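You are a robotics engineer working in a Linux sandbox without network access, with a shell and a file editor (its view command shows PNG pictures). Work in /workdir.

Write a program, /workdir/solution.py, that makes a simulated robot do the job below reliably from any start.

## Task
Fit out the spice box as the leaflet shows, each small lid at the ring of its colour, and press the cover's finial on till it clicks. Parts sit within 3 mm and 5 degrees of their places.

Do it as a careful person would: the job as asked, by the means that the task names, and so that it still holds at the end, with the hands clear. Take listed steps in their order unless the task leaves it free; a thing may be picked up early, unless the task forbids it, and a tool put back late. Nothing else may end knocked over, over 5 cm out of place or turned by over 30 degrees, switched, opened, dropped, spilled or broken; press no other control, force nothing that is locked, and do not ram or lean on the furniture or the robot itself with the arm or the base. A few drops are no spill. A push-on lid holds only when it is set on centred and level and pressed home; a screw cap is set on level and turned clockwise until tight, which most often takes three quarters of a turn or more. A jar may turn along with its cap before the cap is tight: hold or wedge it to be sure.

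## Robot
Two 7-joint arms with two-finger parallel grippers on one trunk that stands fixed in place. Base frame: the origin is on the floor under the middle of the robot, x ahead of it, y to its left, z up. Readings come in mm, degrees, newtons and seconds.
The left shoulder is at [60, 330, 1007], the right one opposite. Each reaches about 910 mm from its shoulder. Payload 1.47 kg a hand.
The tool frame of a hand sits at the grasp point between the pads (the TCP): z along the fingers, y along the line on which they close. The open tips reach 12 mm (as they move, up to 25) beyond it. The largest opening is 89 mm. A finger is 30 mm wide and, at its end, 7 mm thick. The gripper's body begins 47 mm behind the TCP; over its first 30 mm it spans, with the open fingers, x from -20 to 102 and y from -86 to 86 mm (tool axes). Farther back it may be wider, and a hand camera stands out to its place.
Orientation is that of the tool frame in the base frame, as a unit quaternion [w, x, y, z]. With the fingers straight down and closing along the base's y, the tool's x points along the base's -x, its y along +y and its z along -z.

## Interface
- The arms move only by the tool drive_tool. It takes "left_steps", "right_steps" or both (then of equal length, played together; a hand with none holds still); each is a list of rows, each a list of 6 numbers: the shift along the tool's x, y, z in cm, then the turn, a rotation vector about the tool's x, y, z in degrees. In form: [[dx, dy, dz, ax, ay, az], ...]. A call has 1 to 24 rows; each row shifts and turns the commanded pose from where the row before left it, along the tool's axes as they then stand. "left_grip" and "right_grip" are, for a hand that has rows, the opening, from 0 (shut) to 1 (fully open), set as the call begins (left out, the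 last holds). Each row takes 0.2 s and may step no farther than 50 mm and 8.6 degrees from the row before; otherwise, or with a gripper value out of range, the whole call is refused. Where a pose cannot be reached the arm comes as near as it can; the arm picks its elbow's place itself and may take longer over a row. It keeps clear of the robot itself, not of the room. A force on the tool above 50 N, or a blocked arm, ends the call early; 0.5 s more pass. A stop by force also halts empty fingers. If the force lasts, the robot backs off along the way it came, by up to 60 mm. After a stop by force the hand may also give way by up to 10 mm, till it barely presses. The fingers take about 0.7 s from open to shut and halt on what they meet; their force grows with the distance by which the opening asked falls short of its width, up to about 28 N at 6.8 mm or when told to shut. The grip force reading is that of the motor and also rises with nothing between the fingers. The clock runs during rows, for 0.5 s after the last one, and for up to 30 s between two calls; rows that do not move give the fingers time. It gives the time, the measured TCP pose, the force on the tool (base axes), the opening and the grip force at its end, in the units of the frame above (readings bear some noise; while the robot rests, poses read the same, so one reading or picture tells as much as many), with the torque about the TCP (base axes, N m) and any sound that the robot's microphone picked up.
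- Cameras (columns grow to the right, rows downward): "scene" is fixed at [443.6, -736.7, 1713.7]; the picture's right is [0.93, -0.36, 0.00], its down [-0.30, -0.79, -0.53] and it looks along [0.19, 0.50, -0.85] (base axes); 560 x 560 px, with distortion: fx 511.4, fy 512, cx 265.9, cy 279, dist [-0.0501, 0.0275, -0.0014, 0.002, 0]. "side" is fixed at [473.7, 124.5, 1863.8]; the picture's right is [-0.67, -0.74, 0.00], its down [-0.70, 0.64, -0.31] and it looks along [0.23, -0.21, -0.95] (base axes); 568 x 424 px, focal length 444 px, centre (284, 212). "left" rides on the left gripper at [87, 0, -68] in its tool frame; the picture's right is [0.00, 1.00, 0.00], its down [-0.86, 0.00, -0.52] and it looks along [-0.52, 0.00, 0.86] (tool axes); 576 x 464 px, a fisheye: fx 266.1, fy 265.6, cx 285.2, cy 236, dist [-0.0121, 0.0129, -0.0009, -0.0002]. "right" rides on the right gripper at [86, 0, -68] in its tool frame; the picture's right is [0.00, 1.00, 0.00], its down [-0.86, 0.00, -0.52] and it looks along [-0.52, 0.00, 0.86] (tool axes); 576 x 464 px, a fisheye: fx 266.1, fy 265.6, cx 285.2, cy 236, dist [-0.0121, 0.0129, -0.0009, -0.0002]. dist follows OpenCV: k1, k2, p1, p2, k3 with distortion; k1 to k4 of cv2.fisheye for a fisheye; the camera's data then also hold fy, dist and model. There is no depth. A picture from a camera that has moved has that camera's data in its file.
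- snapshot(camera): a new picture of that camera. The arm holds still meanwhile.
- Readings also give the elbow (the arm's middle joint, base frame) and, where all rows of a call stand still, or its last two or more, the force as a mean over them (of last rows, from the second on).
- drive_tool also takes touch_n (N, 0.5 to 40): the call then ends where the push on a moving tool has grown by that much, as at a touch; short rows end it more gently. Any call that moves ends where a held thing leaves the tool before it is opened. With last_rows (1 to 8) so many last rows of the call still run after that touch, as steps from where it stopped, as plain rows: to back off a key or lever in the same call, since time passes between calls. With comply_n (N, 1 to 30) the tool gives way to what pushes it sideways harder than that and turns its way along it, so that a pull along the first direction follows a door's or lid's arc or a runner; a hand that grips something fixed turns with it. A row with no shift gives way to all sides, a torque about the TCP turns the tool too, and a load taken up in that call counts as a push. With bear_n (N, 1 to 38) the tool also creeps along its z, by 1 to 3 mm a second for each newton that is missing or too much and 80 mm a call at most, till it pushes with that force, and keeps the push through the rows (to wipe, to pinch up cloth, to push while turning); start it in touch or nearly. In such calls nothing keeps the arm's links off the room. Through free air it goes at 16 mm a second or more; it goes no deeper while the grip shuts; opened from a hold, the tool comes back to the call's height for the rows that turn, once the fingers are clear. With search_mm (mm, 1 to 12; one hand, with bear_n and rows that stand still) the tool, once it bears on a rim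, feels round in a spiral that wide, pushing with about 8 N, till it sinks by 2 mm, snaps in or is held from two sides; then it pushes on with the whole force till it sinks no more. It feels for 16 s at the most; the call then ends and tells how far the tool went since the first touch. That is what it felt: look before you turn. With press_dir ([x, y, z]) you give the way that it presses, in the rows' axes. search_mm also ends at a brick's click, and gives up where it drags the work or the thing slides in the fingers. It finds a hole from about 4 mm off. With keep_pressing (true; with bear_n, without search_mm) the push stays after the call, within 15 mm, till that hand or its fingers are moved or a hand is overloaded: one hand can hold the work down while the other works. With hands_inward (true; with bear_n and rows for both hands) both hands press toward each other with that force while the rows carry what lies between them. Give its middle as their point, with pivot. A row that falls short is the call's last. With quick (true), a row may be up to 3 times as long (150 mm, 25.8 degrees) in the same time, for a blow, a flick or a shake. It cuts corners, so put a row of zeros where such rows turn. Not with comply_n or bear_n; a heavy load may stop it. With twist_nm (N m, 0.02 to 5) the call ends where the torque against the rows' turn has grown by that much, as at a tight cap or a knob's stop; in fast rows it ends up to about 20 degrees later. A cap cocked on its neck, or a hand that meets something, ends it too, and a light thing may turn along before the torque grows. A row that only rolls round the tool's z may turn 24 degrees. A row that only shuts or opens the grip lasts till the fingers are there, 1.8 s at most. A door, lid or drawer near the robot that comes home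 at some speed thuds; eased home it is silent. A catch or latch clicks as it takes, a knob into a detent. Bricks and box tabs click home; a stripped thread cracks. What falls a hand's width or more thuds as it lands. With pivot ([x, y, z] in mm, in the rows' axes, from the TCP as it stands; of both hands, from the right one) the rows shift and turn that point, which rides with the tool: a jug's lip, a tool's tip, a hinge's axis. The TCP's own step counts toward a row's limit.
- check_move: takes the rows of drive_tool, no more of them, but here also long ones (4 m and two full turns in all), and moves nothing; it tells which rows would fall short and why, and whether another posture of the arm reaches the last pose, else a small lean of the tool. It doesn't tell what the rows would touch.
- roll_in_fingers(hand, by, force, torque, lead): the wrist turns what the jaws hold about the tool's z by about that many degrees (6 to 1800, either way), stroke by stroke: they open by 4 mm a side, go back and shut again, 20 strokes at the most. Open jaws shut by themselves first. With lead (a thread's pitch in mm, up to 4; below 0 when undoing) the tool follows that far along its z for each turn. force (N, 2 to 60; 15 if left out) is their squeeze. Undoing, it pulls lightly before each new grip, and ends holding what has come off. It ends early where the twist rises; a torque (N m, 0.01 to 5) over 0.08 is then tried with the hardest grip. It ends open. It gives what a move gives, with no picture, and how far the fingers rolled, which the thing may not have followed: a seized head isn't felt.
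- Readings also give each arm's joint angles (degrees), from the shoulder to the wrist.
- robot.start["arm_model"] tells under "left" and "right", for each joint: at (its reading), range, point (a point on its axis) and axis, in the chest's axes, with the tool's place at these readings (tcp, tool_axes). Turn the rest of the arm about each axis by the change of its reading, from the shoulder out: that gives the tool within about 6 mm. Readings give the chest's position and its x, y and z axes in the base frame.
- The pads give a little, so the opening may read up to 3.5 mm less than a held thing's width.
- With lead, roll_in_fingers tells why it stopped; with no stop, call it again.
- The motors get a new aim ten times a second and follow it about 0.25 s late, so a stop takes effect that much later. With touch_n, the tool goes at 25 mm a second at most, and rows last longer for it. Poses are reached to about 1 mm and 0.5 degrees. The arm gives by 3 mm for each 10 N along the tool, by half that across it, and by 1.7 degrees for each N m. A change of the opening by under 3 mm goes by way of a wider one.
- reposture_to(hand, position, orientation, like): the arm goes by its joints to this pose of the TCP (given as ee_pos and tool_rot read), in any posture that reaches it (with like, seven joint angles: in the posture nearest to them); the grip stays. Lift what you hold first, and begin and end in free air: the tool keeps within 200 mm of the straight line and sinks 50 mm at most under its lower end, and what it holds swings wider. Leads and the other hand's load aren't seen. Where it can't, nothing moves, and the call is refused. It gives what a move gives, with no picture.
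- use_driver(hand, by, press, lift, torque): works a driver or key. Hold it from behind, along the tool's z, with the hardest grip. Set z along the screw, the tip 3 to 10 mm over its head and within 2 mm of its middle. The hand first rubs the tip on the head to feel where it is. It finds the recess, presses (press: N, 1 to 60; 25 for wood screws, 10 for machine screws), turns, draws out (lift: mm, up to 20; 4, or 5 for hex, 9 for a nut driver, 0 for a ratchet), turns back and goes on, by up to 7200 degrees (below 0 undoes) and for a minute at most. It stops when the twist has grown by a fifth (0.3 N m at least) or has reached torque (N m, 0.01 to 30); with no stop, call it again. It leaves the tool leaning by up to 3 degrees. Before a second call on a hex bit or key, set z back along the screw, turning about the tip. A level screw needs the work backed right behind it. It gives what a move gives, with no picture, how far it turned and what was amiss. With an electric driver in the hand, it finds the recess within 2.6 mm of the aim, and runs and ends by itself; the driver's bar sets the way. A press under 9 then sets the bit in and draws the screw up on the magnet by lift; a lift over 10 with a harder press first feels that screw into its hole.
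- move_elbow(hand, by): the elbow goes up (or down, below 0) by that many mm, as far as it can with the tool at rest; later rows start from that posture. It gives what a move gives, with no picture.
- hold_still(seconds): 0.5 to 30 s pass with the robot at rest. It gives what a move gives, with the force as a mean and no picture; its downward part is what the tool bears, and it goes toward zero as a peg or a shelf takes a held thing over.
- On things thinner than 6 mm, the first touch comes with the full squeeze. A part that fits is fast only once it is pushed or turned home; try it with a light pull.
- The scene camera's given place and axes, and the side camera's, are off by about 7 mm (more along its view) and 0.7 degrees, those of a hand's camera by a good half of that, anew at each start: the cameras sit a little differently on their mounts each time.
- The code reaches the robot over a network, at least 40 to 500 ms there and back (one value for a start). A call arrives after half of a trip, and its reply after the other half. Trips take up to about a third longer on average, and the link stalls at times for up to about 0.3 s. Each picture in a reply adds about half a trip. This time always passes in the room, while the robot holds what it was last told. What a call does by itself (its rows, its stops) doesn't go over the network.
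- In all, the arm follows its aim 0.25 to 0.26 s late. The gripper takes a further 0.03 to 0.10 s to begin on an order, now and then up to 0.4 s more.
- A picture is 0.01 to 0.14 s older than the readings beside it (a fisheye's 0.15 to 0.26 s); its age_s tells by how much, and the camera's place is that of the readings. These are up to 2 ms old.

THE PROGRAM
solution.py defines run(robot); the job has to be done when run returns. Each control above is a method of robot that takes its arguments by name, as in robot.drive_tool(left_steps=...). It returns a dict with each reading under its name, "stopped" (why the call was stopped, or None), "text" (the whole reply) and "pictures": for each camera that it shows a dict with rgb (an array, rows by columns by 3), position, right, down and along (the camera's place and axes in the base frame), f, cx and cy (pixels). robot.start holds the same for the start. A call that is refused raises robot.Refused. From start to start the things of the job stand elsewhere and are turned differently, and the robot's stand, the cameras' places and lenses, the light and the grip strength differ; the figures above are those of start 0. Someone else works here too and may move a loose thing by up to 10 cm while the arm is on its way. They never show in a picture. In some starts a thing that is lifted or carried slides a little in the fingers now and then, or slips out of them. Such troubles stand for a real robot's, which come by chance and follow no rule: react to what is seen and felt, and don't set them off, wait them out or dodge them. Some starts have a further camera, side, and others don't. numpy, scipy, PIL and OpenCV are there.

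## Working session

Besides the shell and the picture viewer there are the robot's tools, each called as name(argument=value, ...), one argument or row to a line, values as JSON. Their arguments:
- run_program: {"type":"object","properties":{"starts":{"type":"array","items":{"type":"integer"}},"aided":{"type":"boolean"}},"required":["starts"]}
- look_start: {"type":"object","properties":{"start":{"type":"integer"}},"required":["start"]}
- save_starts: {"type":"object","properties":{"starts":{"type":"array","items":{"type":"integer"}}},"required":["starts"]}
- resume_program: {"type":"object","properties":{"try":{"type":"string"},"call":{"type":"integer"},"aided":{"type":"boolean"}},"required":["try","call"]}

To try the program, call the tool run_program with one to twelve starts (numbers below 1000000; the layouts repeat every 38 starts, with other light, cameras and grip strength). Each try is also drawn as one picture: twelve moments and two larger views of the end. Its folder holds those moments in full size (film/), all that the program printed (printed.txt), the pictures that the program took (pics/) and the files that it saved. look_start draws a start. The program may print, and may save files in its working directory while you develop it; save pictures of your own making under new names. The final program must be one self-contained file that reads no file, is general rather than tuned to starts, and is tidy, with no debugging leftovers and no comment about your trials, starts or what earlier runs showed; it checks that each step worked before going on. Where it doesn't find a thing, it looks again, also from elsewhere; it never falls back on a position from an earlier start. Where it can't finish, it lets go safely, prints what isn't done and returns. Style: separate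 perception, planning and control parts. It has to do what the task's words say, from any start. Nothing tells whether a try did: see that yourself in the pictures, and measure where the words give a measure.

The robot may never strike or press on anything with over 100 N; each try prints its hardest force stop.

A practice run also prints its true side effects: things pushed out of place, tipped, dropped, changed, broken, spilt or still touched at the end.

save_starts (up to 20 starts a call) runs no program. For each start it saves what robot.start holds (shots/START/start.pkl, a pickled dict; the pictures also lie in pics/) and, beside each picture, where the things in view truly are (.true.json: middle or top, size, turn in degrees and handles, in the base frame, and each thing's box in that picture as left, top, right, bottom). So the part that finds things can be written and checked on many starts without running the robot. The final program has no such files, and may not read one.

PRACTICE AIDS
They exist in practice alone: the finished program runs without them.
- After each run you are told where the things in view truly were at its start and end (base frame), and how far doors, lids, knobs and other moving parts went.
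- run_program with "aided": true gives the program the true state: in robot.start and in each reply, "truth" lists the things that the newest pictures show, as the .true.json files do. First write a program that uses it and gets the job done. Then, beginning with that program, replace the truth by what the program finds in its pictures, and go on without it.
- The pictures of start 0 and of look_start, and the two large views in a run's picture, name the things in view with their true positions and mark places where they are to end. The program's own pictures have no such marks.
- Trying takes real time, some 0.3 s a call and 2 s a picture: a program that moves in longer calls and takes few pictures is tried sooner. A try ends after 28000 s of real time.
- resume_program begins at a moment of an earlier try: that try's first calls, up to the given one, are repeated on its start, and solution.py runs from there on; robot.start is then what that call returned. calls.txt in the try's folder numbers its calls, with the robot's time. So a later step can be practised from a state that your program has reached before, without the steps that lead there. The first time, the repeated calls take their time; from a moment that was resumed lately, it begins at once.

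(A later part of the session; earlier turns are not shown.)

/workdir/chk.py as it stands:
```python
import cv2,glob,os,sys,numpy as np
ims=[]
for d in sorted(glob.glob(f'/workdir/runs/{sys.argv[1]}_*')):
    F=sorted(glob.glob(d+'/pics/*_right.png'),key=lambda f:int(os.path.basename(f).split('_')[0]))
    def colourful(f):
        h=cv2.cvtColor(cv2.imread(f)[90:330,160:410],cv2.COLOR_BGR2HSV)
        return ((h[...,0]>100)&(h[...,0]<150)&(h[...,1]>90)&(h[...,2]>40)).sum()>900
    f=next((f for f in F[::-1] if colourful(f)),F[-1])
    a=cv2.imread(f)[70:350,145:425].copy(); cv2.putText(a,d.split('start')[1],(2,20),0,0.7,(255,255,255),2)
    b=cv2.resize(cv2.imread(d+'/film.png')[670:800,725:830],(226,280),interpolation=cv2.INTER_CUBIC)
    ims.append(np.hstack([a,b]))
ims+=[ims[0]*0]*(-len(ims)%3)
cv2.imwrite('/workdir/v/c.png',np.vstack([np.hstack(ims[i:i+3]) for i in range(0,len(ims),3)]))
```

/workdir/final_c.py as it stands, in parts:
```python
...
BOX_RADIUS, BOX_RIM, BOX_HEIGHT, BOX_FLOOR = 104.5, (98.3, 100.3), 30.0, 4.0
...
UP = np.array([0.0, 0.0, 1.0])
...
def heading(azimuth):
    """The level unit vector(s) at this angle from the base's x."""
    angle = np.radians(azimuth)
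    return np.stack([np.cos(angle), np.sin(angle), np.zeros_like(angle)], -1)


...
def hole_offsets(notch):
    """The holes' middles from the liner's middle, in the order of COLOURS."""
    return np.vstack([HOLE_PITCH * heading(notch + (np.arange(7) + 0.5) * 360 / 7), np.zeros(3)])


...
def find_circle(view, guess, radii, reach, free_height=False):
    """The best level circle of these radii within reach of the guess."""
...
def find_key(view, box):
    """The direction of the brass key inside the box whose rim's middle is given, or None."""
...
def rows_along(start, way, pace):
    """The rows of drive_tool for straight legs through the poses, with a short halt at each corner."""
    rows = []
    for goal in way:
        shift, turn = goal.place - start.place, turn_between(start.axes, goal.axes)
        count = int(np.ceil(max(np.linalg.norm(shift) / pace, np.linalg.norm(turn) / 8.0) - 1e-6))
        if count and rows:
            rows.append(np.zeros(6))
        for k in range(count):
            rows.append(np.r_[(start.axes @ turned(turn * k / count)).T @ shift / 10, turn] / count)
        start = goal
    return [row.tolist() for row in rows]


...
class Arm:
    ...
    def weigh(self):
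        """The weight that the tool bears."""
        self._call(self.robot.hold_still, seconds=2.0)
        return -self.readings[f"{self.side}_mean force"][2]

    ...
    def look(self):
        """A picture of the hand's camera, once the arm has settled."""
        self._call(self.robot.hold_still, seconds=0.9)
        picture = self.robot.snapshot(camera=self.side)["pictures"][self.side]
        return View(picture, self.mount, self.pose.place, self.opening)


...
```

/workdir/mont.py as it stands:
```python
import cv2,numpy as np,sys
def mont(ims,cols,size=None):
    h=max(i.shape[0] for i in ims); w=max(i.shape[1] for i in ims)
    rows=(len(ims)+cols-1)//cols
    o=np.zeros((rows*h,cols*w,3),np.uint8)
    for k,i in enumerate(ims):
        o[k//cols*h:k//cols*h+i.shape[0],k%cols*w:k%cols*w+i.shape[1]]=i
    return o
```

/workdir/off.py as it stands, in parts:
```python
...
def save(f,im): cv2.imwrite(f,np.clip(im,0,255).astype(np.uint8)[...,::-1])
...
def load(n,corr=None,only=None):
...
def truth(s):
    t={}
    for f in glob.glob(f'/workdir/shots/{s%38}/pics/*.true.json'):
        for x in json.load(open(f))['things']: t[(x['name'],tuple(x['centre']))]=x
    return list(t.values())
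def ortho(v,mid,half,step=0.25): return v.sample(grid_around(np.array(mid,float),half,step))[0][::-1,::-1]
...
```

run_program(
  starts=[214,215,216,217,218,219,220,221,222,223,224,225],
)

```text
start 214: the program ran to its end; ended at 1058 s after 622 calls; force stops 0; side effects: none; picture: runs/041_start214/film.png
truly, at the start (base frame, mm): spice box middle [813.0, -148.0, 755.0], turned -92.0 degrees; wooden liner middle [805.0, 124.0, 748.0], turned -65.0 degrees; spice cup middle [654.0, 323.0, 758.0], turned -62.0 degrees; white cup lid middle [654.0, -386.0, 753.0], turned -93.0 degrees; spice cup middle [566.0, 172.0, 758.0], turned -84.0 degrees; red cup lid middle [569.0, -464.0, 753.0], turned -76.0 degrees; spice cup middle [595.0, 89.0, 758.0], turned -86.0 degrees; orange cup lid middle [655.0, -576.0, 753.0], turned -88.0 degrees; spice cup middle [560.0, -89.0, 758.0], turned -92.0 degrees; yellow cup lid middle [574.0, -266.0, 753.0], turned -76.0 degrees; spice cup middle [642.0, 238.0, 758.0], turned -87.0 degrees; green cup lid middle [651.0, -467.0, 753.0], turned -98.0 degrees; spice cup middle [635.0, 160.0, 758.0], turned -81.0 degrees; blue cup lid middle [580.0, -559.0, 753.0], turned -75.0 degrees; spice cup middle [662.0, 78.0, 758.0], turned -90.0 degrees; purple cup lid middle [578.0, -365.0, 753.0], turned -104.0 degrees
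truly, at the end (base frame, mm): spice box middle [812.0, -147.0, 755.0], turned -92.0 degrees; wooden liner middle [811.0, -148.0, 752.0], turned -92.0 degrees; spice cup middle [745.0, -146.0, 762.0], turned -104.0 degrees; white cup lid middle [813.0, -147.0, 787.0], turned -72.0 degrees; spice cup middle [772.0, -93.0, 762.0], turned -109.0 degrees; red cup lid middle [875.0, -120.0, 787.0], turned -46.0 degrees; spice cup middle [812.0, -147.0, 762.0], turned -110.0 degrees; orange cup lid middle [831.0, -82.0, 787.0], turned -47.0 degrees; spice cup middle [873.0, -180.0, 762.0], turned -100.0 degrees; yellow cup lid middle [773.0, -93.0, 787.0], turned -64.0 degrees; spice cup middle [768.0, -199.0, 762.0], turned -121.0 degrees; green cup lid middle [745.0, -145.0, 787.0], turned -64.0 degrees; spice cup middle [824.0, -214.0, 762.0], turned -115.0 degrees; blue cup lid middle [768.0, -198.0, 787.0], turned -45.0 degrees; spice cup middle [830.0, -82.0, 762.0], turned -115.0 degrees; purple cup lid middle [824.0, -215.0, 787.0], turned -93.0 degrees
Trying again: a part has slipped out of the fingers.

start 215: the program ran to its end; ended at 1035 s after 600 calls; force stops 0; side effects: none; picture: runs/041_start215/film.png
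truly, at the start (base frame, mm): spice box middle [815.0, -154.0, 755.0], turned -87.0 degrees; wooden liner middle [839.0, 150.0, 748.0], turned -70.0 degrees; spice cup middle [596.0, 286.0, 758.0], turned -92.0 degrees; white cup lid middle [669.0, -376.0, 753.0], turned -96.0 degrees; spice cup middle [564.0, 185.0, 758.0], turned -82.0 degrees; red cup lid middle [567.0, -468.0, 753.0], turned -101.0 degrees; spice cup middle [595.0, 96.0, 758.0], turned -100.0 degrees; orange cup lid middle [664.0, -580.0, 753.0], turned -85.0 degrees; spice cup middle [585.0, 22.0, 758.0], turned -77.0 degrees; yellow cup lid middle [592.0, -306.0, 753.0], turned -82.0 degrees; spice cup middle [666.0, 237.0, 758.0], turned -87.0 degrees; green cup lid middle [671.0, -482.0, 753.0], turned -76.0 degrees; spice cup middle [674.0, 157.0, 758.0], turned -85.0 degrees; blue cup lid middle [574.0, -542.0, 753.0], turned -93.0 degrees; spice cup middle [674.0, 75.0, 758.0], turned -90.0 degrees; purple cup lid middle [578.0, -381.0, 753.0], turned -104.0 degrees
truly, at the end (base frame, mm): spice box middle [816.0, -154.0, 755.0], turned -87.0 degrees; wooden liner middle [815.0, -153.0, 752.0], turned -87.0 degrees; spice cup middle [747.0, -157.0, 762.0], turned -128.0 degrees; white cup lid middle [816.0, -154.0, 787.0], turned -79.0 degrees; spice cup middle [776.0, -209.0, 762.0], turned -114.0 degrees; red cup lid middle [875.0, -119.0, 787.0], turned -71.0 degrees; spice cup middle [835.0, -219.0, 762.0], turned -131.0 degrees; orange cup lid middle [827.0, -86.0, 787.0], turned -45.0 degrees; spice cup middle [827.0, -86.0, 762.0], turned -103.0 degrees; yellow cup lid middle [771.0, -102.0, 787.0], turned -67.0 degrees; spice cup middle [771.0, -102.0, 762.0], turned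 -112.0 degrees; green cup lid middle [747.0, -158.0, 787.0], turned -48.0 degrees; spice cup middle [816.0, -153.0, 762.0], turned -109.0 degrees; blue cup lid middle [777.0, -208.0, 787.0], turned -61.0 degrees; spice cup middle [878.0, -179.0, 762.0], turned -113.0 degrees; purple cup lid middle [836.0, -218.0, 787.0], turned -90.0 degrees
Trying again: a part has slipped out of the fingers.

start 216: the program ran to its end; ended at 932 s after 572 calls; force stops 0; side effects: none; picture: runs/041_start216/film.png
truly, at the start (base frame, mm): spice box middle [770.0, -150.0, 755.0], turned -90.0 degrees; wooden liner middle [834.0, 106.0, 748.0], turned -63.0 degrees; spice cup middle [628.0, 318.0, 758.0], turned -99.0 degrees; white cup lid middle [654.0, -363.0, 753.0], turned -84.0 degrees; spice cup middle [574.0, 178.0, 758.0], turned -69.0 degrees; red cup lid middle [590.0, -468.0, 753.0], turned -94.0 degrees; spice cup middle [570.0, 74.0, 758.0], turned -84.0 degrees; orange cup lid middle [657.0, -583.0, 753.0], turned -81.0 degrees; spice cup middle [574.0, -5.0, 758.0], turned -87.0 degrees; yellow cup lid middle [580.0, -314.0, 753.0], turned -118.0 degrees; spice cup middle [722.0, 292.0, 758.0], turned -90.0 degrees; green cup lid middle [670.0, -498.0, 753.0], turned -97.0 degrees; spice cup middle [650.0, 145.0, 758.0], turned -87.0 degrees; blue cup lid middle [570.0, -564.0, 753.0], turned -87.0 degrees; spice cup middle [665.0, 78.0, 758.0], turned -88.0 degrees; purple cup lid middle [589.0, -399.0, 753.0], turned -90.0 degrees
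truly, at the end (base frame, mm): spice box middle [770.0, -150.0, 755.0], turned -90.0 degrees; wooden liner middle [769.0, -151.0, 752.0], turned -89.0 degrees; spice cup middle [702.0, -153.0, 762.0], turned -142.0 degrees; white cup lid middle [770.0, -150.0, 787.0], turned -66.0 degrees; spice cup middle [725.0, -98.0, 762.0], turned -96.0 degrees; red cup lid middle [831.0, -120.0, 787.0], turned -64.0 degrees; spice cup middle [786.0, -216.0, 762.0], turned -114.0 degrees; orange cup lid middle [784.0, -84.0, 787.0], turned -39.0 degrees; spice cup middle [831.0, -178.0, 762.0], turned -80.0 degrees; yellow cup lid middle [725.0, -98.0, 787.0], turned -100.0 degrees; spice cup middle [728.0, -204.0, 762.0], turned -127.0 degrees; green cup lid middle [702.0, -153.0, 787.0], turned -67.0 degrees; spice cup middle [769.0, -150.0, 762.0], turned -110.0 degrees; blue cup lid middle [728.0, -205.0, 787.0], turned -52.0 degrees; spice cup middle [784.0, -84.0, 762.0], turned -113.0 degrees; purple cup lid middle [786.0, -216.0, 787.0], turned -74.0 degrees

start 217: the program ran to its end; ended at 964 s after 631 calls; force stops 0; side effects: none; picture: runs/041_start217/film.png
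truly, at the start (base frame, mm): spice box middle [754.0, -152.0, 755.0], turned -89.0 degrees; wooden liner middle [814.0, 142.0, 748.0], turned -66.0 degrees; spice cup middle [668.0, 315.0, 758.0], turned -103.0 degrees; white cup lid middle [666.0, -375.0, 753.0], turned -113.0 degrees; spice cup middle [583.0, 195.0, 758.0], turned -104.0 degrees; red cup lid middle [583.0, -479.0, 753.0], turned -100.0 degrees; spice cup middle [590.0, 82.0, 758.0], turned -120.0 degrees; orange cup lid middle [671.0, -587.0, 753.0], turned -92.0 degrees; spice cup middle [585.0, -3.0, 758.0], turned -77.0 degrees; yellow cup lid middle [579.0, -299.0, 753.0], turned -60.0 degrees; spice cup middle [652.0, 234.0, 758.0], turned -93.0 degrees; green cup lid middle [660.0, -457.0, 753.0], turned -84.0 degrees; spice cup middle [659.0, 169.0, 758.0], turned -90.0 degrees; blue cup lid middle [596.0, -575.0, 753.0], turned -88.0 degrees; spice cup middle [662.0, 78.0, 758.0], turned -90.0 degrees; purple cup lid middle [588.0, -406.0, 753.0], turned -83.0 degrees
truly, at the end (base frame, mm): spice box middle [754.0, -152.0, 755.0], turned -89.0 degrees; wooden liner middle [754.0, -152.0, 752.0], turned -88.0 degrees; spice cup middle [686.0, -154.0, 762.0], turned -146.0 degrees; white cup lid middle [754.0, -152.0, 787.0], turned -94.0 degrees; spice cup middle [710.0, -100.0, 762.0], turned -128.0 degrees; red cup lid middle [815.0, -120.0, 787.0], turned -68.0 degrees; spice cup middle [771.0, -217.0, 762.0], turned -148.0 degrees; orange cup lid middle [767.0, -85.0, 787.0], turned -50.0 degrees; spice cup middle [817.0, -179.0, 762.0], turned -66.0 degrees; yellow cup lid middle [710.0, -99.0, 787.0], turned -44.0 degrees; spice cup middle [714.0, -207.0, 762.0], turned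 -126.0 degrees; green cup lid middle [687.0, -154.0, 787.0], turned -57.0 degrees; spice cup middle [754.0, -152.0, 762.0], turned -114.0 degrees; blue cup lid middle [714.0, -207.0, 787.0], turned -25.0 degrees; spice cup middle [767.0, -85.0, 762.0], turned -114.0 degrees; purple cup lid middle [772.0, -217.0, 787.0], turned -66.0 degrees
Trying again: the fingers missed the liner.
Trying again: a part has slipped out of the fingers.

start 218: the program ran to its end; ended at 960 s after 547 calls; force stops 0; side effects: none; picture: runs/041_start218/film.png
truly, at the start (base frame, mm): spice box middle [819.0, -154.0, 755.0], turned -92.0 degrees; wooden liner middle [835.0, 146.0, 748.0], turned -62.0 degrees; spice cup middle [596.0, 306.0, 758.0], turned -92.0 degrees; white cup lid middle [651.0, -393.0, 753.0], turned -96.0 degrees; spice cup middle [591.0, 162.0, 758.0], turned -77.0 degrees; red cup lid middle [574.0, -483.0, 753.0], turned -101.0 degrees; spice cup middle [562.0, 92.0, 758.0], turned -86.0 degrees; orange cup lid middle [652.0, -583.0, 753.0], turned -80.0 degrees; spice cup middle [618.0, -110.0, 758.0], turned -118.0 degrees; yellow cup lid middle [567.0, -269.0, 753.0], turned -95.0 degrees; spice cup middle [648.0, 239.0, 758.0], turned -84.0 degrees; green cup lid middle [652.0, -469.0, 753.0], turned -90.0 degrees; spice cup middle [663.0, 156.0, 758.0], turned -90.0 degrees; blue cup lid middle [576.0, -599.0, 753.0], turned -82.0 degrees; spice cup middle [582.0, -20.0, 758.0], turned -107.0 degrees; purple cup lid middle [576.0, -363.0, 753.0], turned -91.0 degrees
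truly, at the end (base frame, mm): spice box middle [819.0, -153.0, 755.0], turned -92.0 degrees; wooden liner middle [817.0, -153.0, 752.0], turned -91.0 degrees; spice cup middle [750.0, -152.0, 762.0], turned -139.0 degrees; white cup lid middle [819.0, -153.0, 787.0], turned -76.0 degrees; spice cup middle [776.0, -100.0, 762.0], turned -104.0 degrees; red cup lid middle [880.0, -124.0, 787.0], turned -70.0 degrees; spice cup middle [818.0, -153.0, 762.0], turned -112.0 degrees; orange cup lid middle [835.0, -87.0, 787.0], turned -39.0 degrees; spice cup middle [880.0, -124.0, 762.0], turned -127.0 degrees; yellow cup lid middle [777.0, -99.0, 787.0], turned -85.0 degrees; spice cup middle [774.0, -206.0, 762.0], turned -116.0 degrees; green cup lid middle [751.0, -151.0, 787.0], turned -63.0 degrees; spice cup middle [832.0, -220.0, 762.0], turned -120.0 degrees; blue cup lid middle [774.0, -206.0, 787.0], turned -45.0 degrees; spice cup middle [835.0, -87.0, 762.0], turned -131.0 degrees; purple cup lid middle [832.0, -220.0, 787.0], turned -80.0 degrees

start 219: the program ran to its end; ended at 939 s after 602 calls; force stops 0; side effects: none; picture: runs/041_start219/film.png
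truly, at the start (base frame, mm): spice box middle [770.0, -150.0, 755.0], turned -90.0 degrees; wooden liner middle [851.0, 164.0, 748.0], turned -58.0 degrees; spice cup middle [562.0, 287.0, 758.0], turned -86.0 degrees; white cup lid middle [649.0, -393.0, 753.0], turned -88.0 degrees; spice cup middle [578.0, 164.0, 758.0], turned -97.0 degrees; red cup lid middle [590.0, -483.0, 753.0], turned -97.0 degrees; spice cup middle [578.0, 78.0, 758.0], turned -85.0 degrees; orange cup lid middle [669.0, -583.0, 753.0], turned -116.0 degrees; spice cup middle [564.0, -34.0, 758.0], turned -80.0 degrees; yellow cup lid middle [598.0, -222.0, 753.0], turned -111.0 degrees; spice cup middle [669.0, 261.0, 758.0], turned -71.0 degrees; green cup lid middle [669.0, -495.0, 753.0], turned -111.0 degrees; spice cup middle [655.0, 161.0, 758.0], turned -68.0 degrees; blue cup lid middle [574.0, -592.0, 753.0], turned -69.0 degrees; spice cup middle [671.0, 83.0, 758.0], turned -73.0 degrees; purple cup lid middle [567.0, -407.0, 753.0], turned -86.0 degrees
truly, at the end (base frame, mm): spice box middle [770.0, -150.0, 755.0], turned -90.0 degrees; wooden liner middle [771.0, -150.0, 752.0], turned -90.0 degrees; spice cup middle [703.0, -150.0, 762.0], turned -131.0 degrees; white cup lid middle [773.0, -150.0, 787.0], turned -67.0 degrees; spice cup middle [729.0, -97.0, 762.0], turned -123.0 degrees; red cup lid middle [833.0, -120.0, 787.0], turned -66.0 degrees; spice cup middle [787.0, -216.0, 762.0], turned -114.0 degrees; orange cup lid middle [787.0, -84.0, 787.0], turned -75.0 degrees; spice cup middle [832.0, -180.0, 762.0], turned -64.0 degrees; yellow cup lid middle [730.0, -96.0, 787.0], turned -103.0 degrees; spice cup middle [730.0, -203.0, 762.0], turned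 -104.0 degrees; green cup lid middle [704.0, -150.0, 787.0], turned -81.0 degrees; spice cup middle [772.0, -150.0, 762.0], turned -92.0 degrees; blue cup lid middle [731.0, -204.0, 787.0], turned -31.0 degrees; spice cup middle [786.0, -84.0, 762.0], turned -97.0 degrees; purple cup lid middle [788.0, -216.0, 787.0], turned -70.0 degrees
Trying again: the fingers missed the cup.

start 220: the program ran to its end; ended at 1207 s after 636 calls; force stops 0; side effects: none; picture: runs/041_start220/film.png
truly, at the start (base frame, mm): spice box middle [797.0, -150.0, 755.0], turned -88.0 degrees; wooden liner middle [833.0, 121.0, 748.0], turned -70.0 degrees; spice cup middle [672.0, 325.0, 758.0], turned -76.0 degrees; white cup lid middle [675.0, -363.0, 753.0], turned -86.0 degrees; spice cup middle [573.0, 210.0, 758.0], turned -117.0 degrees; red cup lid middle [570.0, -470.0, 753.0], turned -81.0 degrees; spice cup middle [573.0, 86.0, 758.0], turned -89.0 degrees; orange cup lid middle [724.0, -594.0, 753.0], turned -83.0 degrees; spice cup middle [567.0, -92.0, 758.0], turned -94.0 degrees; yellow cup lid middle [590.0, -304.0, 753.0], turned -109.0 degrees; spice cup middle [653.0, 257.0, 758.0], turned -93.0 degrees; green cup lid middle [661.0, -497.0, 753.0], turned -100.0 degrees; spice cup middle [655.0, 182.0, 758.0], turned -83.0 degrees; blue cup lid middle [596.0, -579.0, 753.0], turned -95.0 degrees; spice cup middle [655.0, 85.0, 758.0], turned -79.0 degrees; purple cup lid middle [563.0, -375.0, 753.0], turned -87.0 degrees
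truly, at the end (base frame, mm): spice box middle [797.0, -149.0, 755.0], turned -88.0 degrees; wooden liner middle [797.0, -150.0, 752.0], turned -88.0 degrees; spice cup middle [729.0, -152.0, 762.0], turned -120.0 degrees; white cup lid middle [798.0, -150.0, 787.0], turned -69.0 degrees; spice cup middle [753.0, -98.0, 762.0], turned -131.0 degrees; red cup lid middle [859.0, -119.0, 787.0], turned -50.0 degrees; spice cup middle [816.0, -216.0, 762.0], turned -118.0 degrees; orange cup lid middle [811.0, -82.0, 787.0], turned -43.0 degrees; spice cup middle [859.0, -118.0, 762.0], turned -106.0 degrees; yellow cup lid middle [753.0, -97.0, 787.0], turned -93.0 degrees; spice cup middle [758.0, -205.0, 762.0], turned -128.0 degrees; green cup lid middle [730.0, -152.0, 787.0], turned -69.0 degrees; spice cup middle [798.0, -150.0, 762.0], turned -110.0 degrees; blue cup lid middle [758.0, -206.0, 787.0], turned -61.0 degrees; spice cup middle [811.0, -83.0, 762.0], turned -105.0 degrees; purple cup lid middle [816.0, -217.0, 787.0], turned -73.0 degrees
Trying again: the cup is not where it was.

start 221: the program ran to its end; ended at 1163 s after 776 calls; force stops 0; side effects: none; picture: runs/041_start221/film.png
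truly, at the start (base frame, mm): spice box middle [744.0, -148.0, 755.0], turned -92.0 degrees; wooden liner middle [863.0, 131.0, 748.0], turned -69.0 degrees; spice cup middle [664.0, 327.0, 758.0], turned -112.0 degrees; white cup lid middle [670.0, -366.0, 753.0], turned -91.0 degrees; spice cup middle [601.0, 232.0, 758.0], turned -90.0 degrees; red cup lid middle [573.0, -485.0, 753.0], turned -89.0 degrees; spice cup middle [595.0, 114.0, 758.0], turned -102.0 degrees; orange cup lid middle [680.0, -566.0, 753.0], turned -97.0 degrees; spice cup middle [565.0, 2.0, 758.0], turned -94.0 degrees; yellow cup lid middle [575.0, -306.0, 753.0], turned -93.0 degrees; spice cup middle [681.0, 226.0, 758.0], turned -85.0 degrees; green cup lid middle [690.0, -497.0, 753.0], turned -79.0 degrees; spice cup middle [667.0, 147.0, 758.0], turned -90.0 degrees; blue cup lid middle [594.0, -600.0, 753.0], turned -66.0 degrees; spice cup middle [685.0, 67.0, 758.0], turned -82.0 degrees; purple cup lid middle [606.0, -420.0, 753.0], turned -90.0 degrees
truly, at the end (base frame, mm): spice box middle [744.0, -148.0, 755.0], turned -92.0 degrees; wooden liner middle [744.0, -149.0, 752.0], turned -91.0 degrees; spice cup middle [805.0, -181.0, 762.0], turned -130.0 degrees; white cup lid middle [745.0, -150.0, 787.0], turned -73.0 degrees; spice cup middle [676.0, -148.0, 762.0], turned -119.0 degrees; red cup lid middle [808.0, -122.0, 787.0], turned -58.0 degrees; spice cup middle [758.0, -216.0, 762.0], turned -135.0 degrees; orange cup lid middle [762.0, -83.0, 787.0], turned -57.0 degrees; spice cup middle [745.0, -149.0, 762.0], turned -111.0 degrees; yellow cup lid middle [704.0, -95.0, 787.0], turned -76.0 degrees; spice cup middle [701.0, -202.0, 762.0], turned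 -114.0 degrees; green cup lid middle [676.0, -149.0, 787.0], turned -47.0 degrees; spice cup middle [704.0, -95.0, 762.0], turned -107.0 degrees; blue cup lid middle [702.0, -202.0, 787.0], turned -24.0 degrees; spice cup middle [761.0, -83.0, 762.0], turned -105.0 degrees; purple cup lid middle [758.0, -215.0, 787.0], turned -71.0 degrees
Trying again: a part has slipped out of the fingers.
Trying again: the fingers missed the lid.
Trying again: a part has slipped out of the fingers.

start 222: the program ran to its end; ended at 1086 s after 631 calls; force stops 0; side effects: none; picture: runs/041_start222/film.png
truly, at the start (base frame, mm): spice box middle [814.0, -145.0, 755.0], turned -85.0 degrees; wooden liner middle [837.0, 112.0, 748.0], turned -66.0 degrees; spice cup middle [634.0, 306.0, 758.0], turned -74.0 degrees; white cup lid middle [662.0, -363.0, 753.0], turned -93.0 degrees; spice cup middle [595.0, 179.0, 758.0], turned -103.0 degrees; red cup lid middle [573.0, -461.0, 753.0], turned -82.0 degrees; spice cup middle [583.0, 75.0, 758.0], turned -81.0 degrees; orange cup lid middle [657.0, -526.0, 753.0], turned -79.0 degrees; spice cup middle [574.0, -33.0, 758.0], turned -95.0 degrees; yellow cup lid middle [580.0, -201.0, 753.0], turned -97.0 degrees; spice cup middle [704.0, 290.0, 758.0], turned -94.0 degrees; green cup lid middle [655.0, -453.0, 753.0], turned -92.0 degrees; spice cup middle [664.0, 146.0, 758.0], turned -92.0 degrees; blue cup lid middle [591.0, -605.0, 753.0], turned -78.0 degrees; spice cup middle [653.0, 76.0, 758.0], turned -99.0 degrees; purple cup lid middle [559.0, -292.0, 753.0], turned -89.0 degrees
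truly, at the end (base frame, mm): spice box middle [815.0, -145.0, 755.0], turned -85.0 degrees; wooden liner middle [815.0, -145.0, 752.0], turned -85.0 degrees; spice cup middle [749.0, -152.0, 762.0], turned -118.0 degrees; white cup lid middle [817.0, -146.0, 787.0], turned -77.0 degrees; spice cup middle [769.0, -97.0, 762.0], turned -128.0 degrees; red cup lid middle [874.0, -110.0, 787.0], turned -53.0 degrees; spice cup middle [837.0, -209.0, 762.0], turned -112.0 degrees; orange cup lid middle [825.0, -78.0, 787.0], turned -38.0 degrees; spice cup middle [880.0, -168.0, 762.0], turned -114.0 degrees; yellow cup lid middle [769.0, -96.0, 787.0], turned -92.0 degrees; spice cup middle [779.0, -202.0, 762.0], turned -133.0 degrees; green cup lid middle [749.0, -152.0, 787.0], turned -66.0 degrees; spice cup middle [816.0, -146.0, 762.0], turned -116.0 degrees; blue cup lid middle [779.0, -203.0, 787.0], turned -41.0 degrees; spice cup middle [825.0, -78.0, 762.0], turned -125.0 degrees; purple cup lid middle [838.0, -210.0, 787.0], turned -85.0 degrees
Trying again: the cover does not go home.

start 223: the program ran to its end; ended at 902 s after 568 calls; force stops 0; side effects: none; picture: runs/041_start223/film.png
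truly, at the start (base frame, mm): spice box middle [770.0, -150.0, 755.0], turned -90.0 degrees; wooden liner middle [805.0, 124.0, 748.0], turned -65.0 degrees; spice cup middle [584.0, 248.0, 758.0], turned -86.0 degrees; white cup lid middle [687.0, -367.0, 753.0], turned -98.0 degrees; spice cup middle [571.0, 165.0, 758.0], turned -106.0 degrees; red cup lid middle [575.0, -469.0, 753.0], turned -70.0 degrees; spice cup middle [567.0, 75.0, 758.0], turned -95.0 degrees; orange cup lid middle [707.0, -598.0, 753.0], turned -79.0 degrees; spice cup middle [579.0, -23.0, 758.0], turned -69.0 degrees; yellow cup lid middle [605.0, -227.0, 753.0], turned -59.0 degrees; spice cup middle [726.0, 289.0, 758.0], turned -106.0 degrees; green cup lid middle [694.0, -510.0, 753.0], turned -70.0 degrees; spice cup middle [654.0, 191.0, 758.0], turned -83.0 degrees; blue cup lid middle [599.0, -588.0, 753.0], turned -101.0 degrees; spice cup middle [657.0, 70.0, 758.0], turned -81.0 degrees; purple cup lid middle [601.0, -385.0, 753.0], turned -75.0 degrees
truly, at the end (base frame, mm): spice box middle [770.0, -150.0, 755.0], turned -90.0 degrees; wooden liner middle [770.0, -149.0, 752.0], turned -90.0 degrees; spice cup middle [728.0, -203.0, 762.0], turned -123.0 degrees; white cup lid middle [771.0, -150.0, 787.0], turned -80.0 degrees; spice cup middle [728.0, -96.0, 762.0], turned -129.0 degrees; red cup lid middle [832.0, -119.0, 787.0], turned -40.0 degrees; spice cup middle [786.0, -215.0, 762.0], turned -124.0 degrees; orange cup lid middle [786.0, -83.0, 787.0], turned -37.0 degrees; spice cup middle [832.0, -179.0, 762.0], turned -60.0 degrees; yellow cup lid middle [729.0, -96.0, 787.0], turned -51.0 degrees; spice cup middle [702.0, -149.0, 762.0], turned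 -144.0 degrees; green cup lid middle [703.0, -148.0, 787.0], turned -39.0 degrees; spice cup middle [770.0, -149.0, 762.0], turned -109.0 degrees; blue cup lid middle [729.0, -203.0, 787.0], turned -65.0 degrees; spice cup middle [785.0, -83.0, 762.0], turned -106.0 degrees; purple cup lid middle [787.0, -215.0, 787.0], turned -60.0 degrees

start 224: the program ran to its end; ended at 1081 s after 564 calls; force stops 0; side effects: none; picture: runs/041_start224/film.png
truly, at the start (base frame, mm): spice box middle [745.0, -149.0, 755.0], turned -88.0 degrees; wooden liner middle [850.0, 126.0, 748.0], turned -88.0 degrees; spice cup middle [591.0, 277.0, 758.0], turned -108.0 degrees; white cup lid middle [656.0, -379.0, 753.0], turned -75.0 degrees; spice cup middle [568.0, 179.0, 758.0], turned -105.0 degrees; red cup lid middle [586.0, -471.0, 753.0], turned -104.0 degrees; spice cup middle [583.0, 92.0, 758.0], turned -101.0 degrees; orange cup lid middle [671.0, -590.0, 753.0], turned -99.0 degrees; spice cup middle [564.0, -122.0, 758.0], turned -86.0 degrees; yellow cup lid middle [569.0, -321.0, 753.0], turned -101.0 degrees; spice cup middle [699.0, 234.0, 758.0], turned -84.0 degrees; green cup lid middle [662.0, -458.0, 753.0], turned -90.0 degrees; spice cup middle [637.0, 161.0, 758.0], turned -83.0 degrees; blue cup lid middle [596.0, -564.0, 753.0], turned -93.0 degrees; spice cup middle [665.0, 65.0, 758.0], turned -105.0 degrees; purple cup lid middle [586.0, -390.0, 753.0], turned -90.0 degrees
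truly, at the end (base frame, mm): spice box middle [745.0, -149.0, 755.0], turned -88.0 degrees; wooden liner middle [745.0, -149.0, 752.0], turned -87.0 degrees; spice cup middle [677.0, -152.0, 762.0], turned -151.0 degrees; white cup lid middle [746.0, -149.0, 787.0], turned -55.0 degrees; spice cup middle [700.0, -98.0, 762.0], turned -127.0 degrees; red cup lid middle [806.0, -117.0, 787.0], turned -73.0 degrees; spice cup middle [764.0, -214.0, 762.0], turned -133.0 degrees; orange cup lid middle [757.0, -82.0, 787.0], turned -57.0 degrees; spice cup middle [807.0, -176.0, 762.0], turned -56.0 degrees; yellow cup lid middle [701.0, -98.0, 787.0], turned -82.0 degrees; spice cup middle [705.0, -204.0, 762.0], turned -114.0 degrees; green cup lid middle [678.0, -152.0, 787.0], turned -62.0 degrees; spice cup middle [746.0, -149.0, 762.0], turned -108.0 degrees; blue cup lid middle [705.0, -204.0, 787.0], turned -58.0 degrees; spice cup middle [756.0, -82.0, 762.0], turned -129.0 degrees; purple cup lid middle [765.0, -214.0, 787.0], turned -74.0 degrees

start 225: the program ran to its end; ended at 1055 s after 624 calls; force stops 0; side effects: none; picture: runs/041_start225/film.png
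truly, at the start (base frame, mm): spice box middle [811.0, -146.0, 755.0], turned -94.0 degrees; wooden liner middle [859.0, 96.0, 748.0], turned -82.0 degrees; spice cup middle [708.0, 327.0, 758.0], turned -96.0 degrees; white cup lid middle [766.0, -324.0, 753.0], turned -84.0 degrees; spice cup middle [576.0, 186.0, 758.0], turned -51.0 degrees; red cup lid middle [597.0, -476.0, 753.0], turned -83.0 degrees; spice cup middle [597.0, 99.0, 758.0], turned -96.0 degrees; orange cup lid middle [650.0, -557.0, 753.0], turned -90.0 degrees; spice cup middle [593.0, -29.0, 758.0], turned -101.0 degrees; yellow cup lid middle [581.0, -232.0, 753.0], turned -85.0 degrees; spice cup middle [730.0, 251.0, 758.0], turned -87.0 degrees; green cup lid middle [679.0, -396.0, 753.0], turned -117.0 degrees; spice cup middle [708.0, 151.0, 758.0], turned -101.0 degrees; blue cup lid middle [577.0, -579.0, 753.0], turned -99.0 degrees; spice cup middle [679.0, 72.0, 758.0], turned -77.0 degrees; purple cup lid middle [585.0, -401.0, 753.0], turned -111.0 degrees
truly, at the end (base frame, mm): spice box middle [811.0, -146.0, 755.0], turned -94.0 degrees; wooden liner middle [811.0, -147.0, 752.0], turned -92.0 degrees; spice cup middle [743.0, -145.0, 762.0], turned -151.0 degrees; white cup lid middle [812.0, -146.0, 787.0], turned -71.0 degrees; spice cup middle [767.0, -198.0, 762.0], turned -86.0 degrees; red cup lid middle [874.0, -120.0, 787.0], turned -53.0 degrees; spice cup middle [825.0, -214.0, 762.0], turned -125.0 degrees; orange cup lid middle [829.0, -80.0, 787.0], turned -52.0 degrees; spice cup middle [872.0, -179.0, 762.0], turned -104.0 degrees; yellow cup lid middle [771.0, -91.0, 787.0], turned -77.0 degrees; spice cup middle [771.0, -92.0, 762.0], turned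 -110.0 degrees; green cup lid middle [744.0, -145.0, 787.0], turned -96.0 degrees; spice cup middle [811.0, -146.0, 762.0], turned -125.0 degrees; blue cup lid middle [768.0, -197.0, 787.0], turned -63.0 degrees; spice cup middle [829.0, -81.0, 762.0], turned -101.0 degrees; purple cup lid middle [825.0, -214.0, 787.0], turned -94.0 degrees
Trying again: the cup is not where it was.
```

```bash
cd /workdir && python3 chk.py 041 && ls runs/041_start222 && for d in runs/041_*; do echo $d $(tail -9 $d/calls.txt | awk '{print $4}' | sed 's/drive_tool/d/;s/hold_still/H/;s/snapshot/S/' | tr '\n' ' '); done; python3 - <<'E'
import numpy as np
# box, liner (x,y,turn), box turn, lids white red orange yellow green blue purple
D={214:((812,-147,-92),(811,-148,-92),[(813,-147),(875,-120),(831,-82),(773,-93),(745,-145),(768,-198),(824,-215)]),
215:((816,-154,-87),(815,-153,-87),[(816,-154),(875,-119),(827,-86),(771,-102),(747,-158),(777,-208),(836,-218)]),
216:((770,-150,-90),(769,-151,-89),[(770,-150),(831,-120),(784,-84),(725,-98),(702,-153),(728,-205),(786,-216)]),
217:((754,-152,-89),(754,-152,-88),[(754,-152),(815,-120),(767,-85),(710,-99),(687,-154),(714,-207),(772,-217)]),
218:((819,-153,-92),(817,-153,-91),[(819,-153),(880,-124),(835,-87),(777,-99),(751,-151),(774,-206),(832,-220)]),
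219:((770,-150,-90),(771,-150,-90),[(773,-150),(833,-120),(787,-84),(730,-96),(704,-150),(731,-204),(788,-216)]),
220:((797,-149,-88),(797,-150,-88),[(798,-150),(859,-119),(811,-82),(753,-97),(730,-152),(758,-206),(816,-217)]),
221:((744,-148,-92),(744,-149,-91),[(745,-150),(808,-122),(762,-83),(704,-95),(676,-149),(702,-202),(758,-215)]),
222:((815,-145,-85),(815,-145,-85),[(817,-146),(874,-110),(825,-78),(769,-96),(749,-152),(779,-203),(838,-210)]),
223:((770,-150,-90),(770,-149,-90),[(771,-150),(832,-119),(786,-83),(729,-96),(703,-148),(729,-203),(787,-215)]),
224:((745,-149,-88),(745,-149,-87),[(746,-149),(806,-117),(757,-82),(701,-98),(678,-152),(705,-204),(765,-214)]),
225:((811,-146,-94),(811,-147,-92),[(812,-146),(874,-120),(829,-80),(771,-91),(744,-145),(768,-197),(825,-214)])}
for s,(b,l,L) in D.items():
    out=[]
    for f in (l,b):
        a=np.radians(f[2]+90+(np.arange(6)+.5)*360/7)
        H=np.vstack([[0,0],68.2*np.c_[np.cos(a),np.sin(a)]])+f[:2]
        out.append(np.linalg.norm(H-L,axis=1).max().round(1))
    print(s,out)
E
```

```text
calls.txt
film
film.png
pics
printed.txt
solution.py
runs/041_start214 d d d d d d d d d
runs/041_start215 d H S d d d d d d
runs/041_start216 H S d d d d d d d
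runs/041_start217 S d d d d d d d d
runs/041_start218 d d d d d d d d d
runs/041_start219 H S d d d d d d d
runs/041_start220 H S d d d d d d d
runs/041_start221 S d d d d d d d d
runs/041_start222 d d d d d d d d d
runs/041_start223 H S d d d d d d d
runs/041_start224 d H S d d d d d d
runs/041_start225 S d d d d d d d d
214 [np.float64(2.6), np.float64(1.8)]
215 [np.float64(2.4), np.float64(2.4)]
216 [np.float64(1.4), np.float64(3.0)]
217 [np.float64(1.2), np.float64(2.1)]
218 [np.float64(2.3), np.float64(2.1)]
219 [np.float64(2.6), np.float64(3.6)]
220 [np.float64(2.0), np.float64(2.8)]
221 [np.float64(2.5), np.float64(3.4)]
222 [np.float64(2.2), np.float64(2.2)]
223 [np.float64(1.9), np.float64(2.4)]
224 [np.float64(1.5), np.float64(2.7)]
225 [np.float64(2.3), np.float64(3.9)]
```

View /workdir/v/c.png

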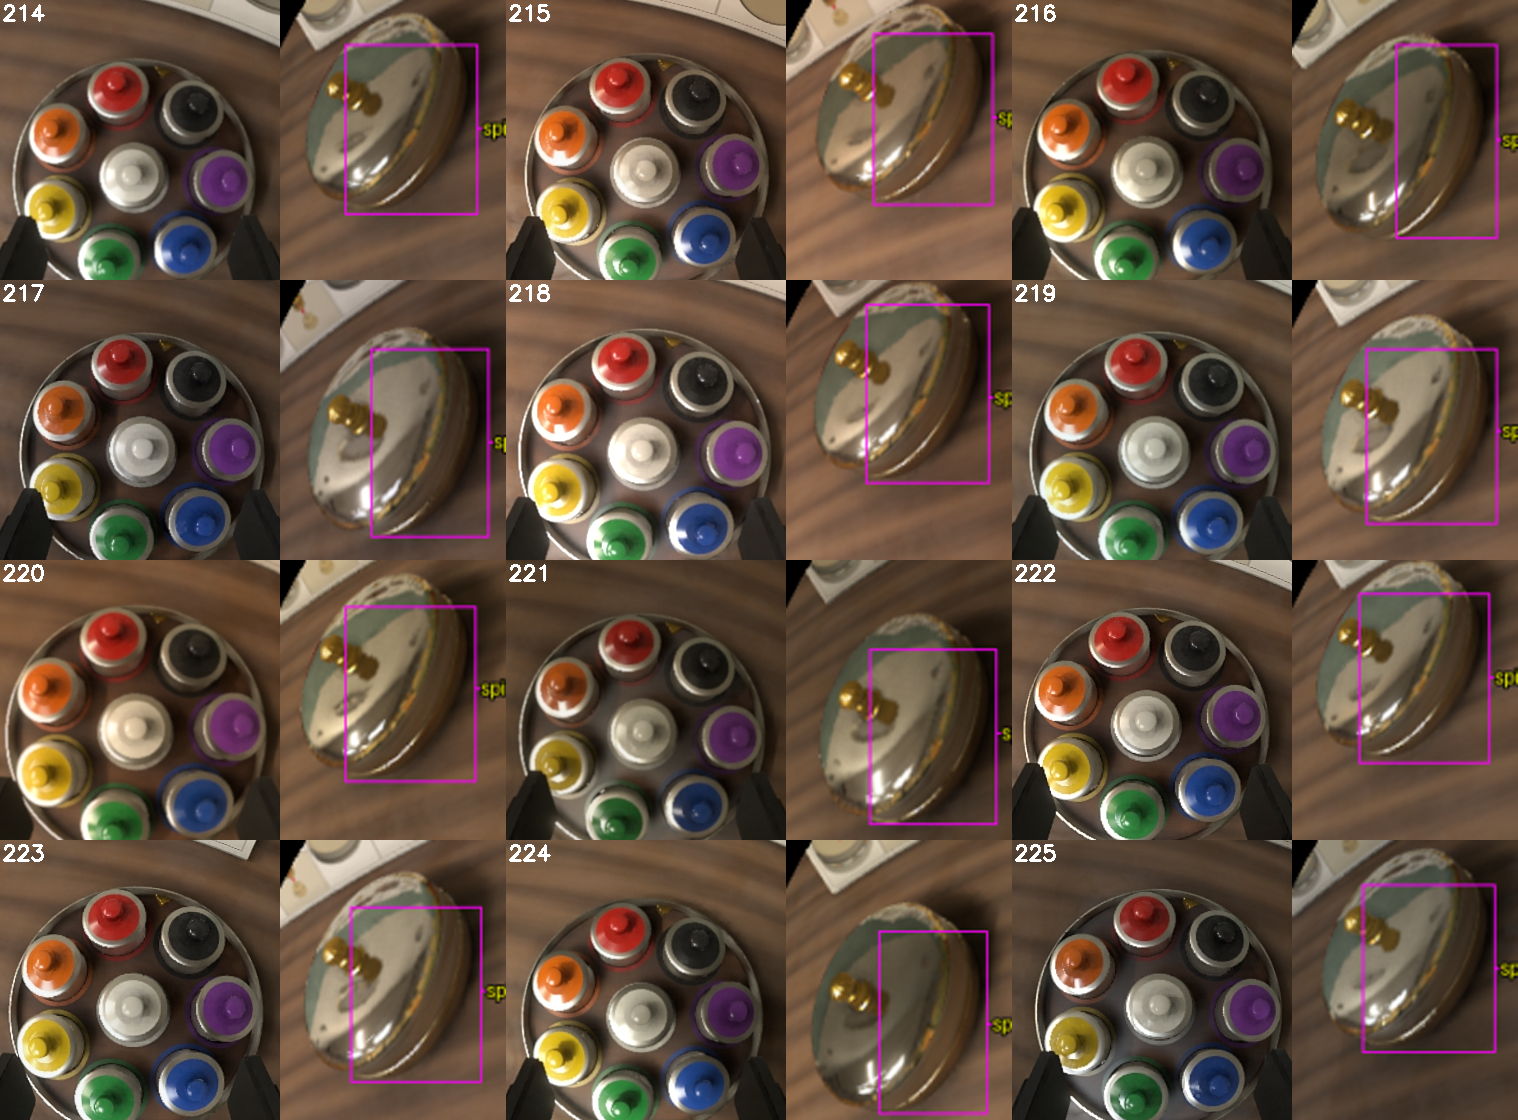

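```bash
cd /workdir && cat > acc.py <<'E'
from off import *
def final_truth(d):
    shots=pickle.load(open(d+'/shots.pkl','rb'))[2]
    for x in shots[::-1]:
        T=x[5][0]
        if not T: continue
        T=T['things'] if isinstance(T,dict) and 'things' in T else T
        if isinstance(T,dict): T=[t for v in T.values() for t in (v['things'] if isinstance(v,dict) else v)]
        if any(t['name']=='spice box' for t in T) and sum('lid' in t['name'] and t['centre'][2]==787 for t in T)>=5 and any('liner' in t['name'] for t in T): return T
if __name__=='__main__':
    R={k:[] for k in('liner-box','turn','cup-hole','lid-cup','cup-nom','lid-nom','lid-hole')};W=[]
    for d in sorted(sum((glob.glob(f'runs/{p}*') for p in sys.argv[1:]),[])):
        try: T=final_truth(d)
        except Exception as e: continue
        if not T: continue
        b=[t for t in T if t['name']=='spice box'][0];l=[t for t in T if 'liner' in t['name']][0]
        B=np.array(b['centre'][:2]);L=np.array(l['centre'][:2])
        H=L+hole_offsets(l['yaw']+90)[:,:2];N=B+hole_offsets(b['yaw']+90)[:,:2]
        R['liner-box'].append(L-B);R['turn'].append([l['yaw']-b['yaw']]*2)
        C={};w=0
        for t in T:
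            if t['name']=='spice cup' and t['centre'][2]==762:
                p=np.array(t['centre'][:2]);h=np.linalg.norm(H-p,axis=1).argmin();C[h]=p;R['cup-hole'].append(p-H[h]);R['cup-nom'].append(p-N[h])
        for t in T:
            if 'cup lid' in t['name'] and t['centre'][2]==787:
                p=np.array(t['centre'][:2]);h=np.linalg.norm(H-p,axis=1).argmin();R['lid-nom'].append(p-N[h]);R['lid-hole'].append(p-H[h]);w=max(w,np.linalg.norm(p-N[h]))
                if h in C:R['lid-cup'].append(p-C[h])
        W.append(round(float(w),1))
    for k,v in R.items(): v=np.array(v);print(k,len(v),v.mean(0),v.std(0))
    print(W)
E
python3 acc.py 026 027 030 032 033; cat > t32.py <<'E'
from off import *
import re
E=[]
for d in sorted(glob.glob('runs/0[23]*')):
    if not os.path.exists(d+'/log.txt'): continue
    s=int(d.split('start')[1]); b=[t for t in truth(s) if t['name']=='spice box'][0]
    m=re.search(r'# box Circle\(middle=array\(\[(.*?)\]\), score=[\d.]+\) (-?[\d.]+)',open(d+'/log.txt').read())
    if m:
        p=np.array(m[1].split(','),float); E.append([*(p[:2]-b['centre'][:2]),float(m[2])-(b['yaw']+90), b['centre'][:2]==[770,-150] and b['yaw']==-90])
E=np.array(E);E=E[np.abs(E[:,:3]).max(1)<5]
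print(len(E),E.mean(0),E.std(0)); F=E[E[:,3]>0];print(len(F),F.mean(0),F.std(0))
E
python3 t32.py
```

```text
liner-box 26 [-0.08  0.08] [0.78 0.83]
turn 26 [0.38 0.38] [0.49 0.49]
cup-hole 182 [0.59 0.13] [0.67 0.62]
lid-cup 157 [0.36 0.04] [0.52 0.48]
cup-nom 182 [0.54 0.15] [0.89 1.04]
lid-nom 181 [0.89 0.19] [0.97 1.17]
lid-hole 181 [0.98 0.17] [0.75 0.72]
[3.7, 2.5, 2.3, 1.5, 2.4, 1.7, 2.6, 2.4, 2.4, 2.9, 2.6, 2.3, 3.2, 1.6, 3.2, 2.4, 2.2, 2.6, 1.7, 2.7, 3.0, 2.3, 1.7, 3.2, 1.4, 3.3]
59 [-0.33  0.25  0.8   0.39] [0.35 0.31 0.25 0.49]
23 [-0.32  0.14  0.77  1.  ] [0.21 0.22 0.1  0.  ]
```

```bash
cd /workdir && cat > t33.py <<'E'
from off import *
ims=[]
for s in (211,10,18,28,21,30):
    V=load(f'038_start{s}',only=range(26,33))
    b=[t for t in truth(s) if t['name']=='spice box'][0]
    for k in (28,31):
        v=V[k]; c=find_circle(v,np.array([*b['centre'][:2],770.]),BOX_RIM,15); key=find_key(v,c.middle)
        print(s,k,v.place-c.middle,c.middle[:2]-b['centre'][:2],key and round(key-b['yaw']-90,2))
    mid=c.middle+94*heading(b['yaw']+90)-10*UP
    im=ortho(v,mid,22,0.1).copy()*1.5; cv2.line(im,(220,0),(220,440),(0,255,0),1); ims.append(im)
save('v/a.png',np.vstack([np.hstack(ims[:3]),np.hstack(ims[3:])]))
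E
python3 t33.py; cat > t34.py <<'E'
from acc import *
import re
E=[]
for d in sorted(glob.glob('runs/0[23]*')):
    try: T=final_truth(d); log=open(d+'/log.txt').read()
    except Exception: continue
    m=re.findall(r'# rim Circle\(middle=array\(\[(.*?)\]\), score=([\d.]+)\) Liner\(middle=array\(\[(.*?)\]',log)
    m0=re.findall(r'calibrated right .*?array\(\[(.*?)\]',log)
    if T and m and m0:
        b=[t for t in T if t['name']=='spice box'][0];l=[t for t in T if 'liner' in t['name']][0]
        f=lambda s:np.array(s.split(','),float)[:2]
        E.append([*(f(m[-1][0])-b['centre'][:2]),*(f(m0[-1])-l['centre'][:2]),*(f(m[-1][2])-f(m0[-1])),*(f(m[-1][2])-f(m[-1][0])),float(m[-1][1])])
E=np.array(E);E=E[np.abs(E).max(1)<5];print('rim-true, liner0-true, lids-liner0, lids-rim, score',len(E));print(E.mean(0));print(E.std(0))
E
python3 t34.py
```

```text
211 28 [-18.78  20.27 233.71] [-0.21  0.34] 0.62
211 31 [-25.71  33.92 175.11] [-0.38  0.27] 1.05
10 28 [ -4.03  25.83 232.13] [-0.3  -0.12] 0.34
10 31 [-24.38  33.15 175.24] [-0.8   0.09] 0.59
18 28 [ 15.26  25.7  229.71] [0.84 0.19] 0.33
18 31 [-27.34  34.93 170.22] [-0.28  0.3 ] 0.7
28 28 [-76.34  35.2  235.64] [ 1.53 -0.31] 1.05
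28 31 [-26.03  39.95 169.38] [-0.73  0.92] 1.0
21 28 [-17.82  20.94 235.81] [-0.31  0.01] 0.56
21 31 [-26.59  31.06 175.87] [-0.66  0.15] 0.97
30 28 [-48.25  26.54 230.1 ] [-0.04  0.12] 0.61
30 31 [-27.24  35.63 167.19] [-0.54  0.09] 0.89
rim-true, liner0-true, lids-liner0, lids-rim, score 45
[-0.09 -0.   -0.24 -0.09  1.16  0.18  0.99  0.2   0.75]
[0.71 0.4  1.07 0.7  0.75 0.72 0.47 0.75 0.03]
```

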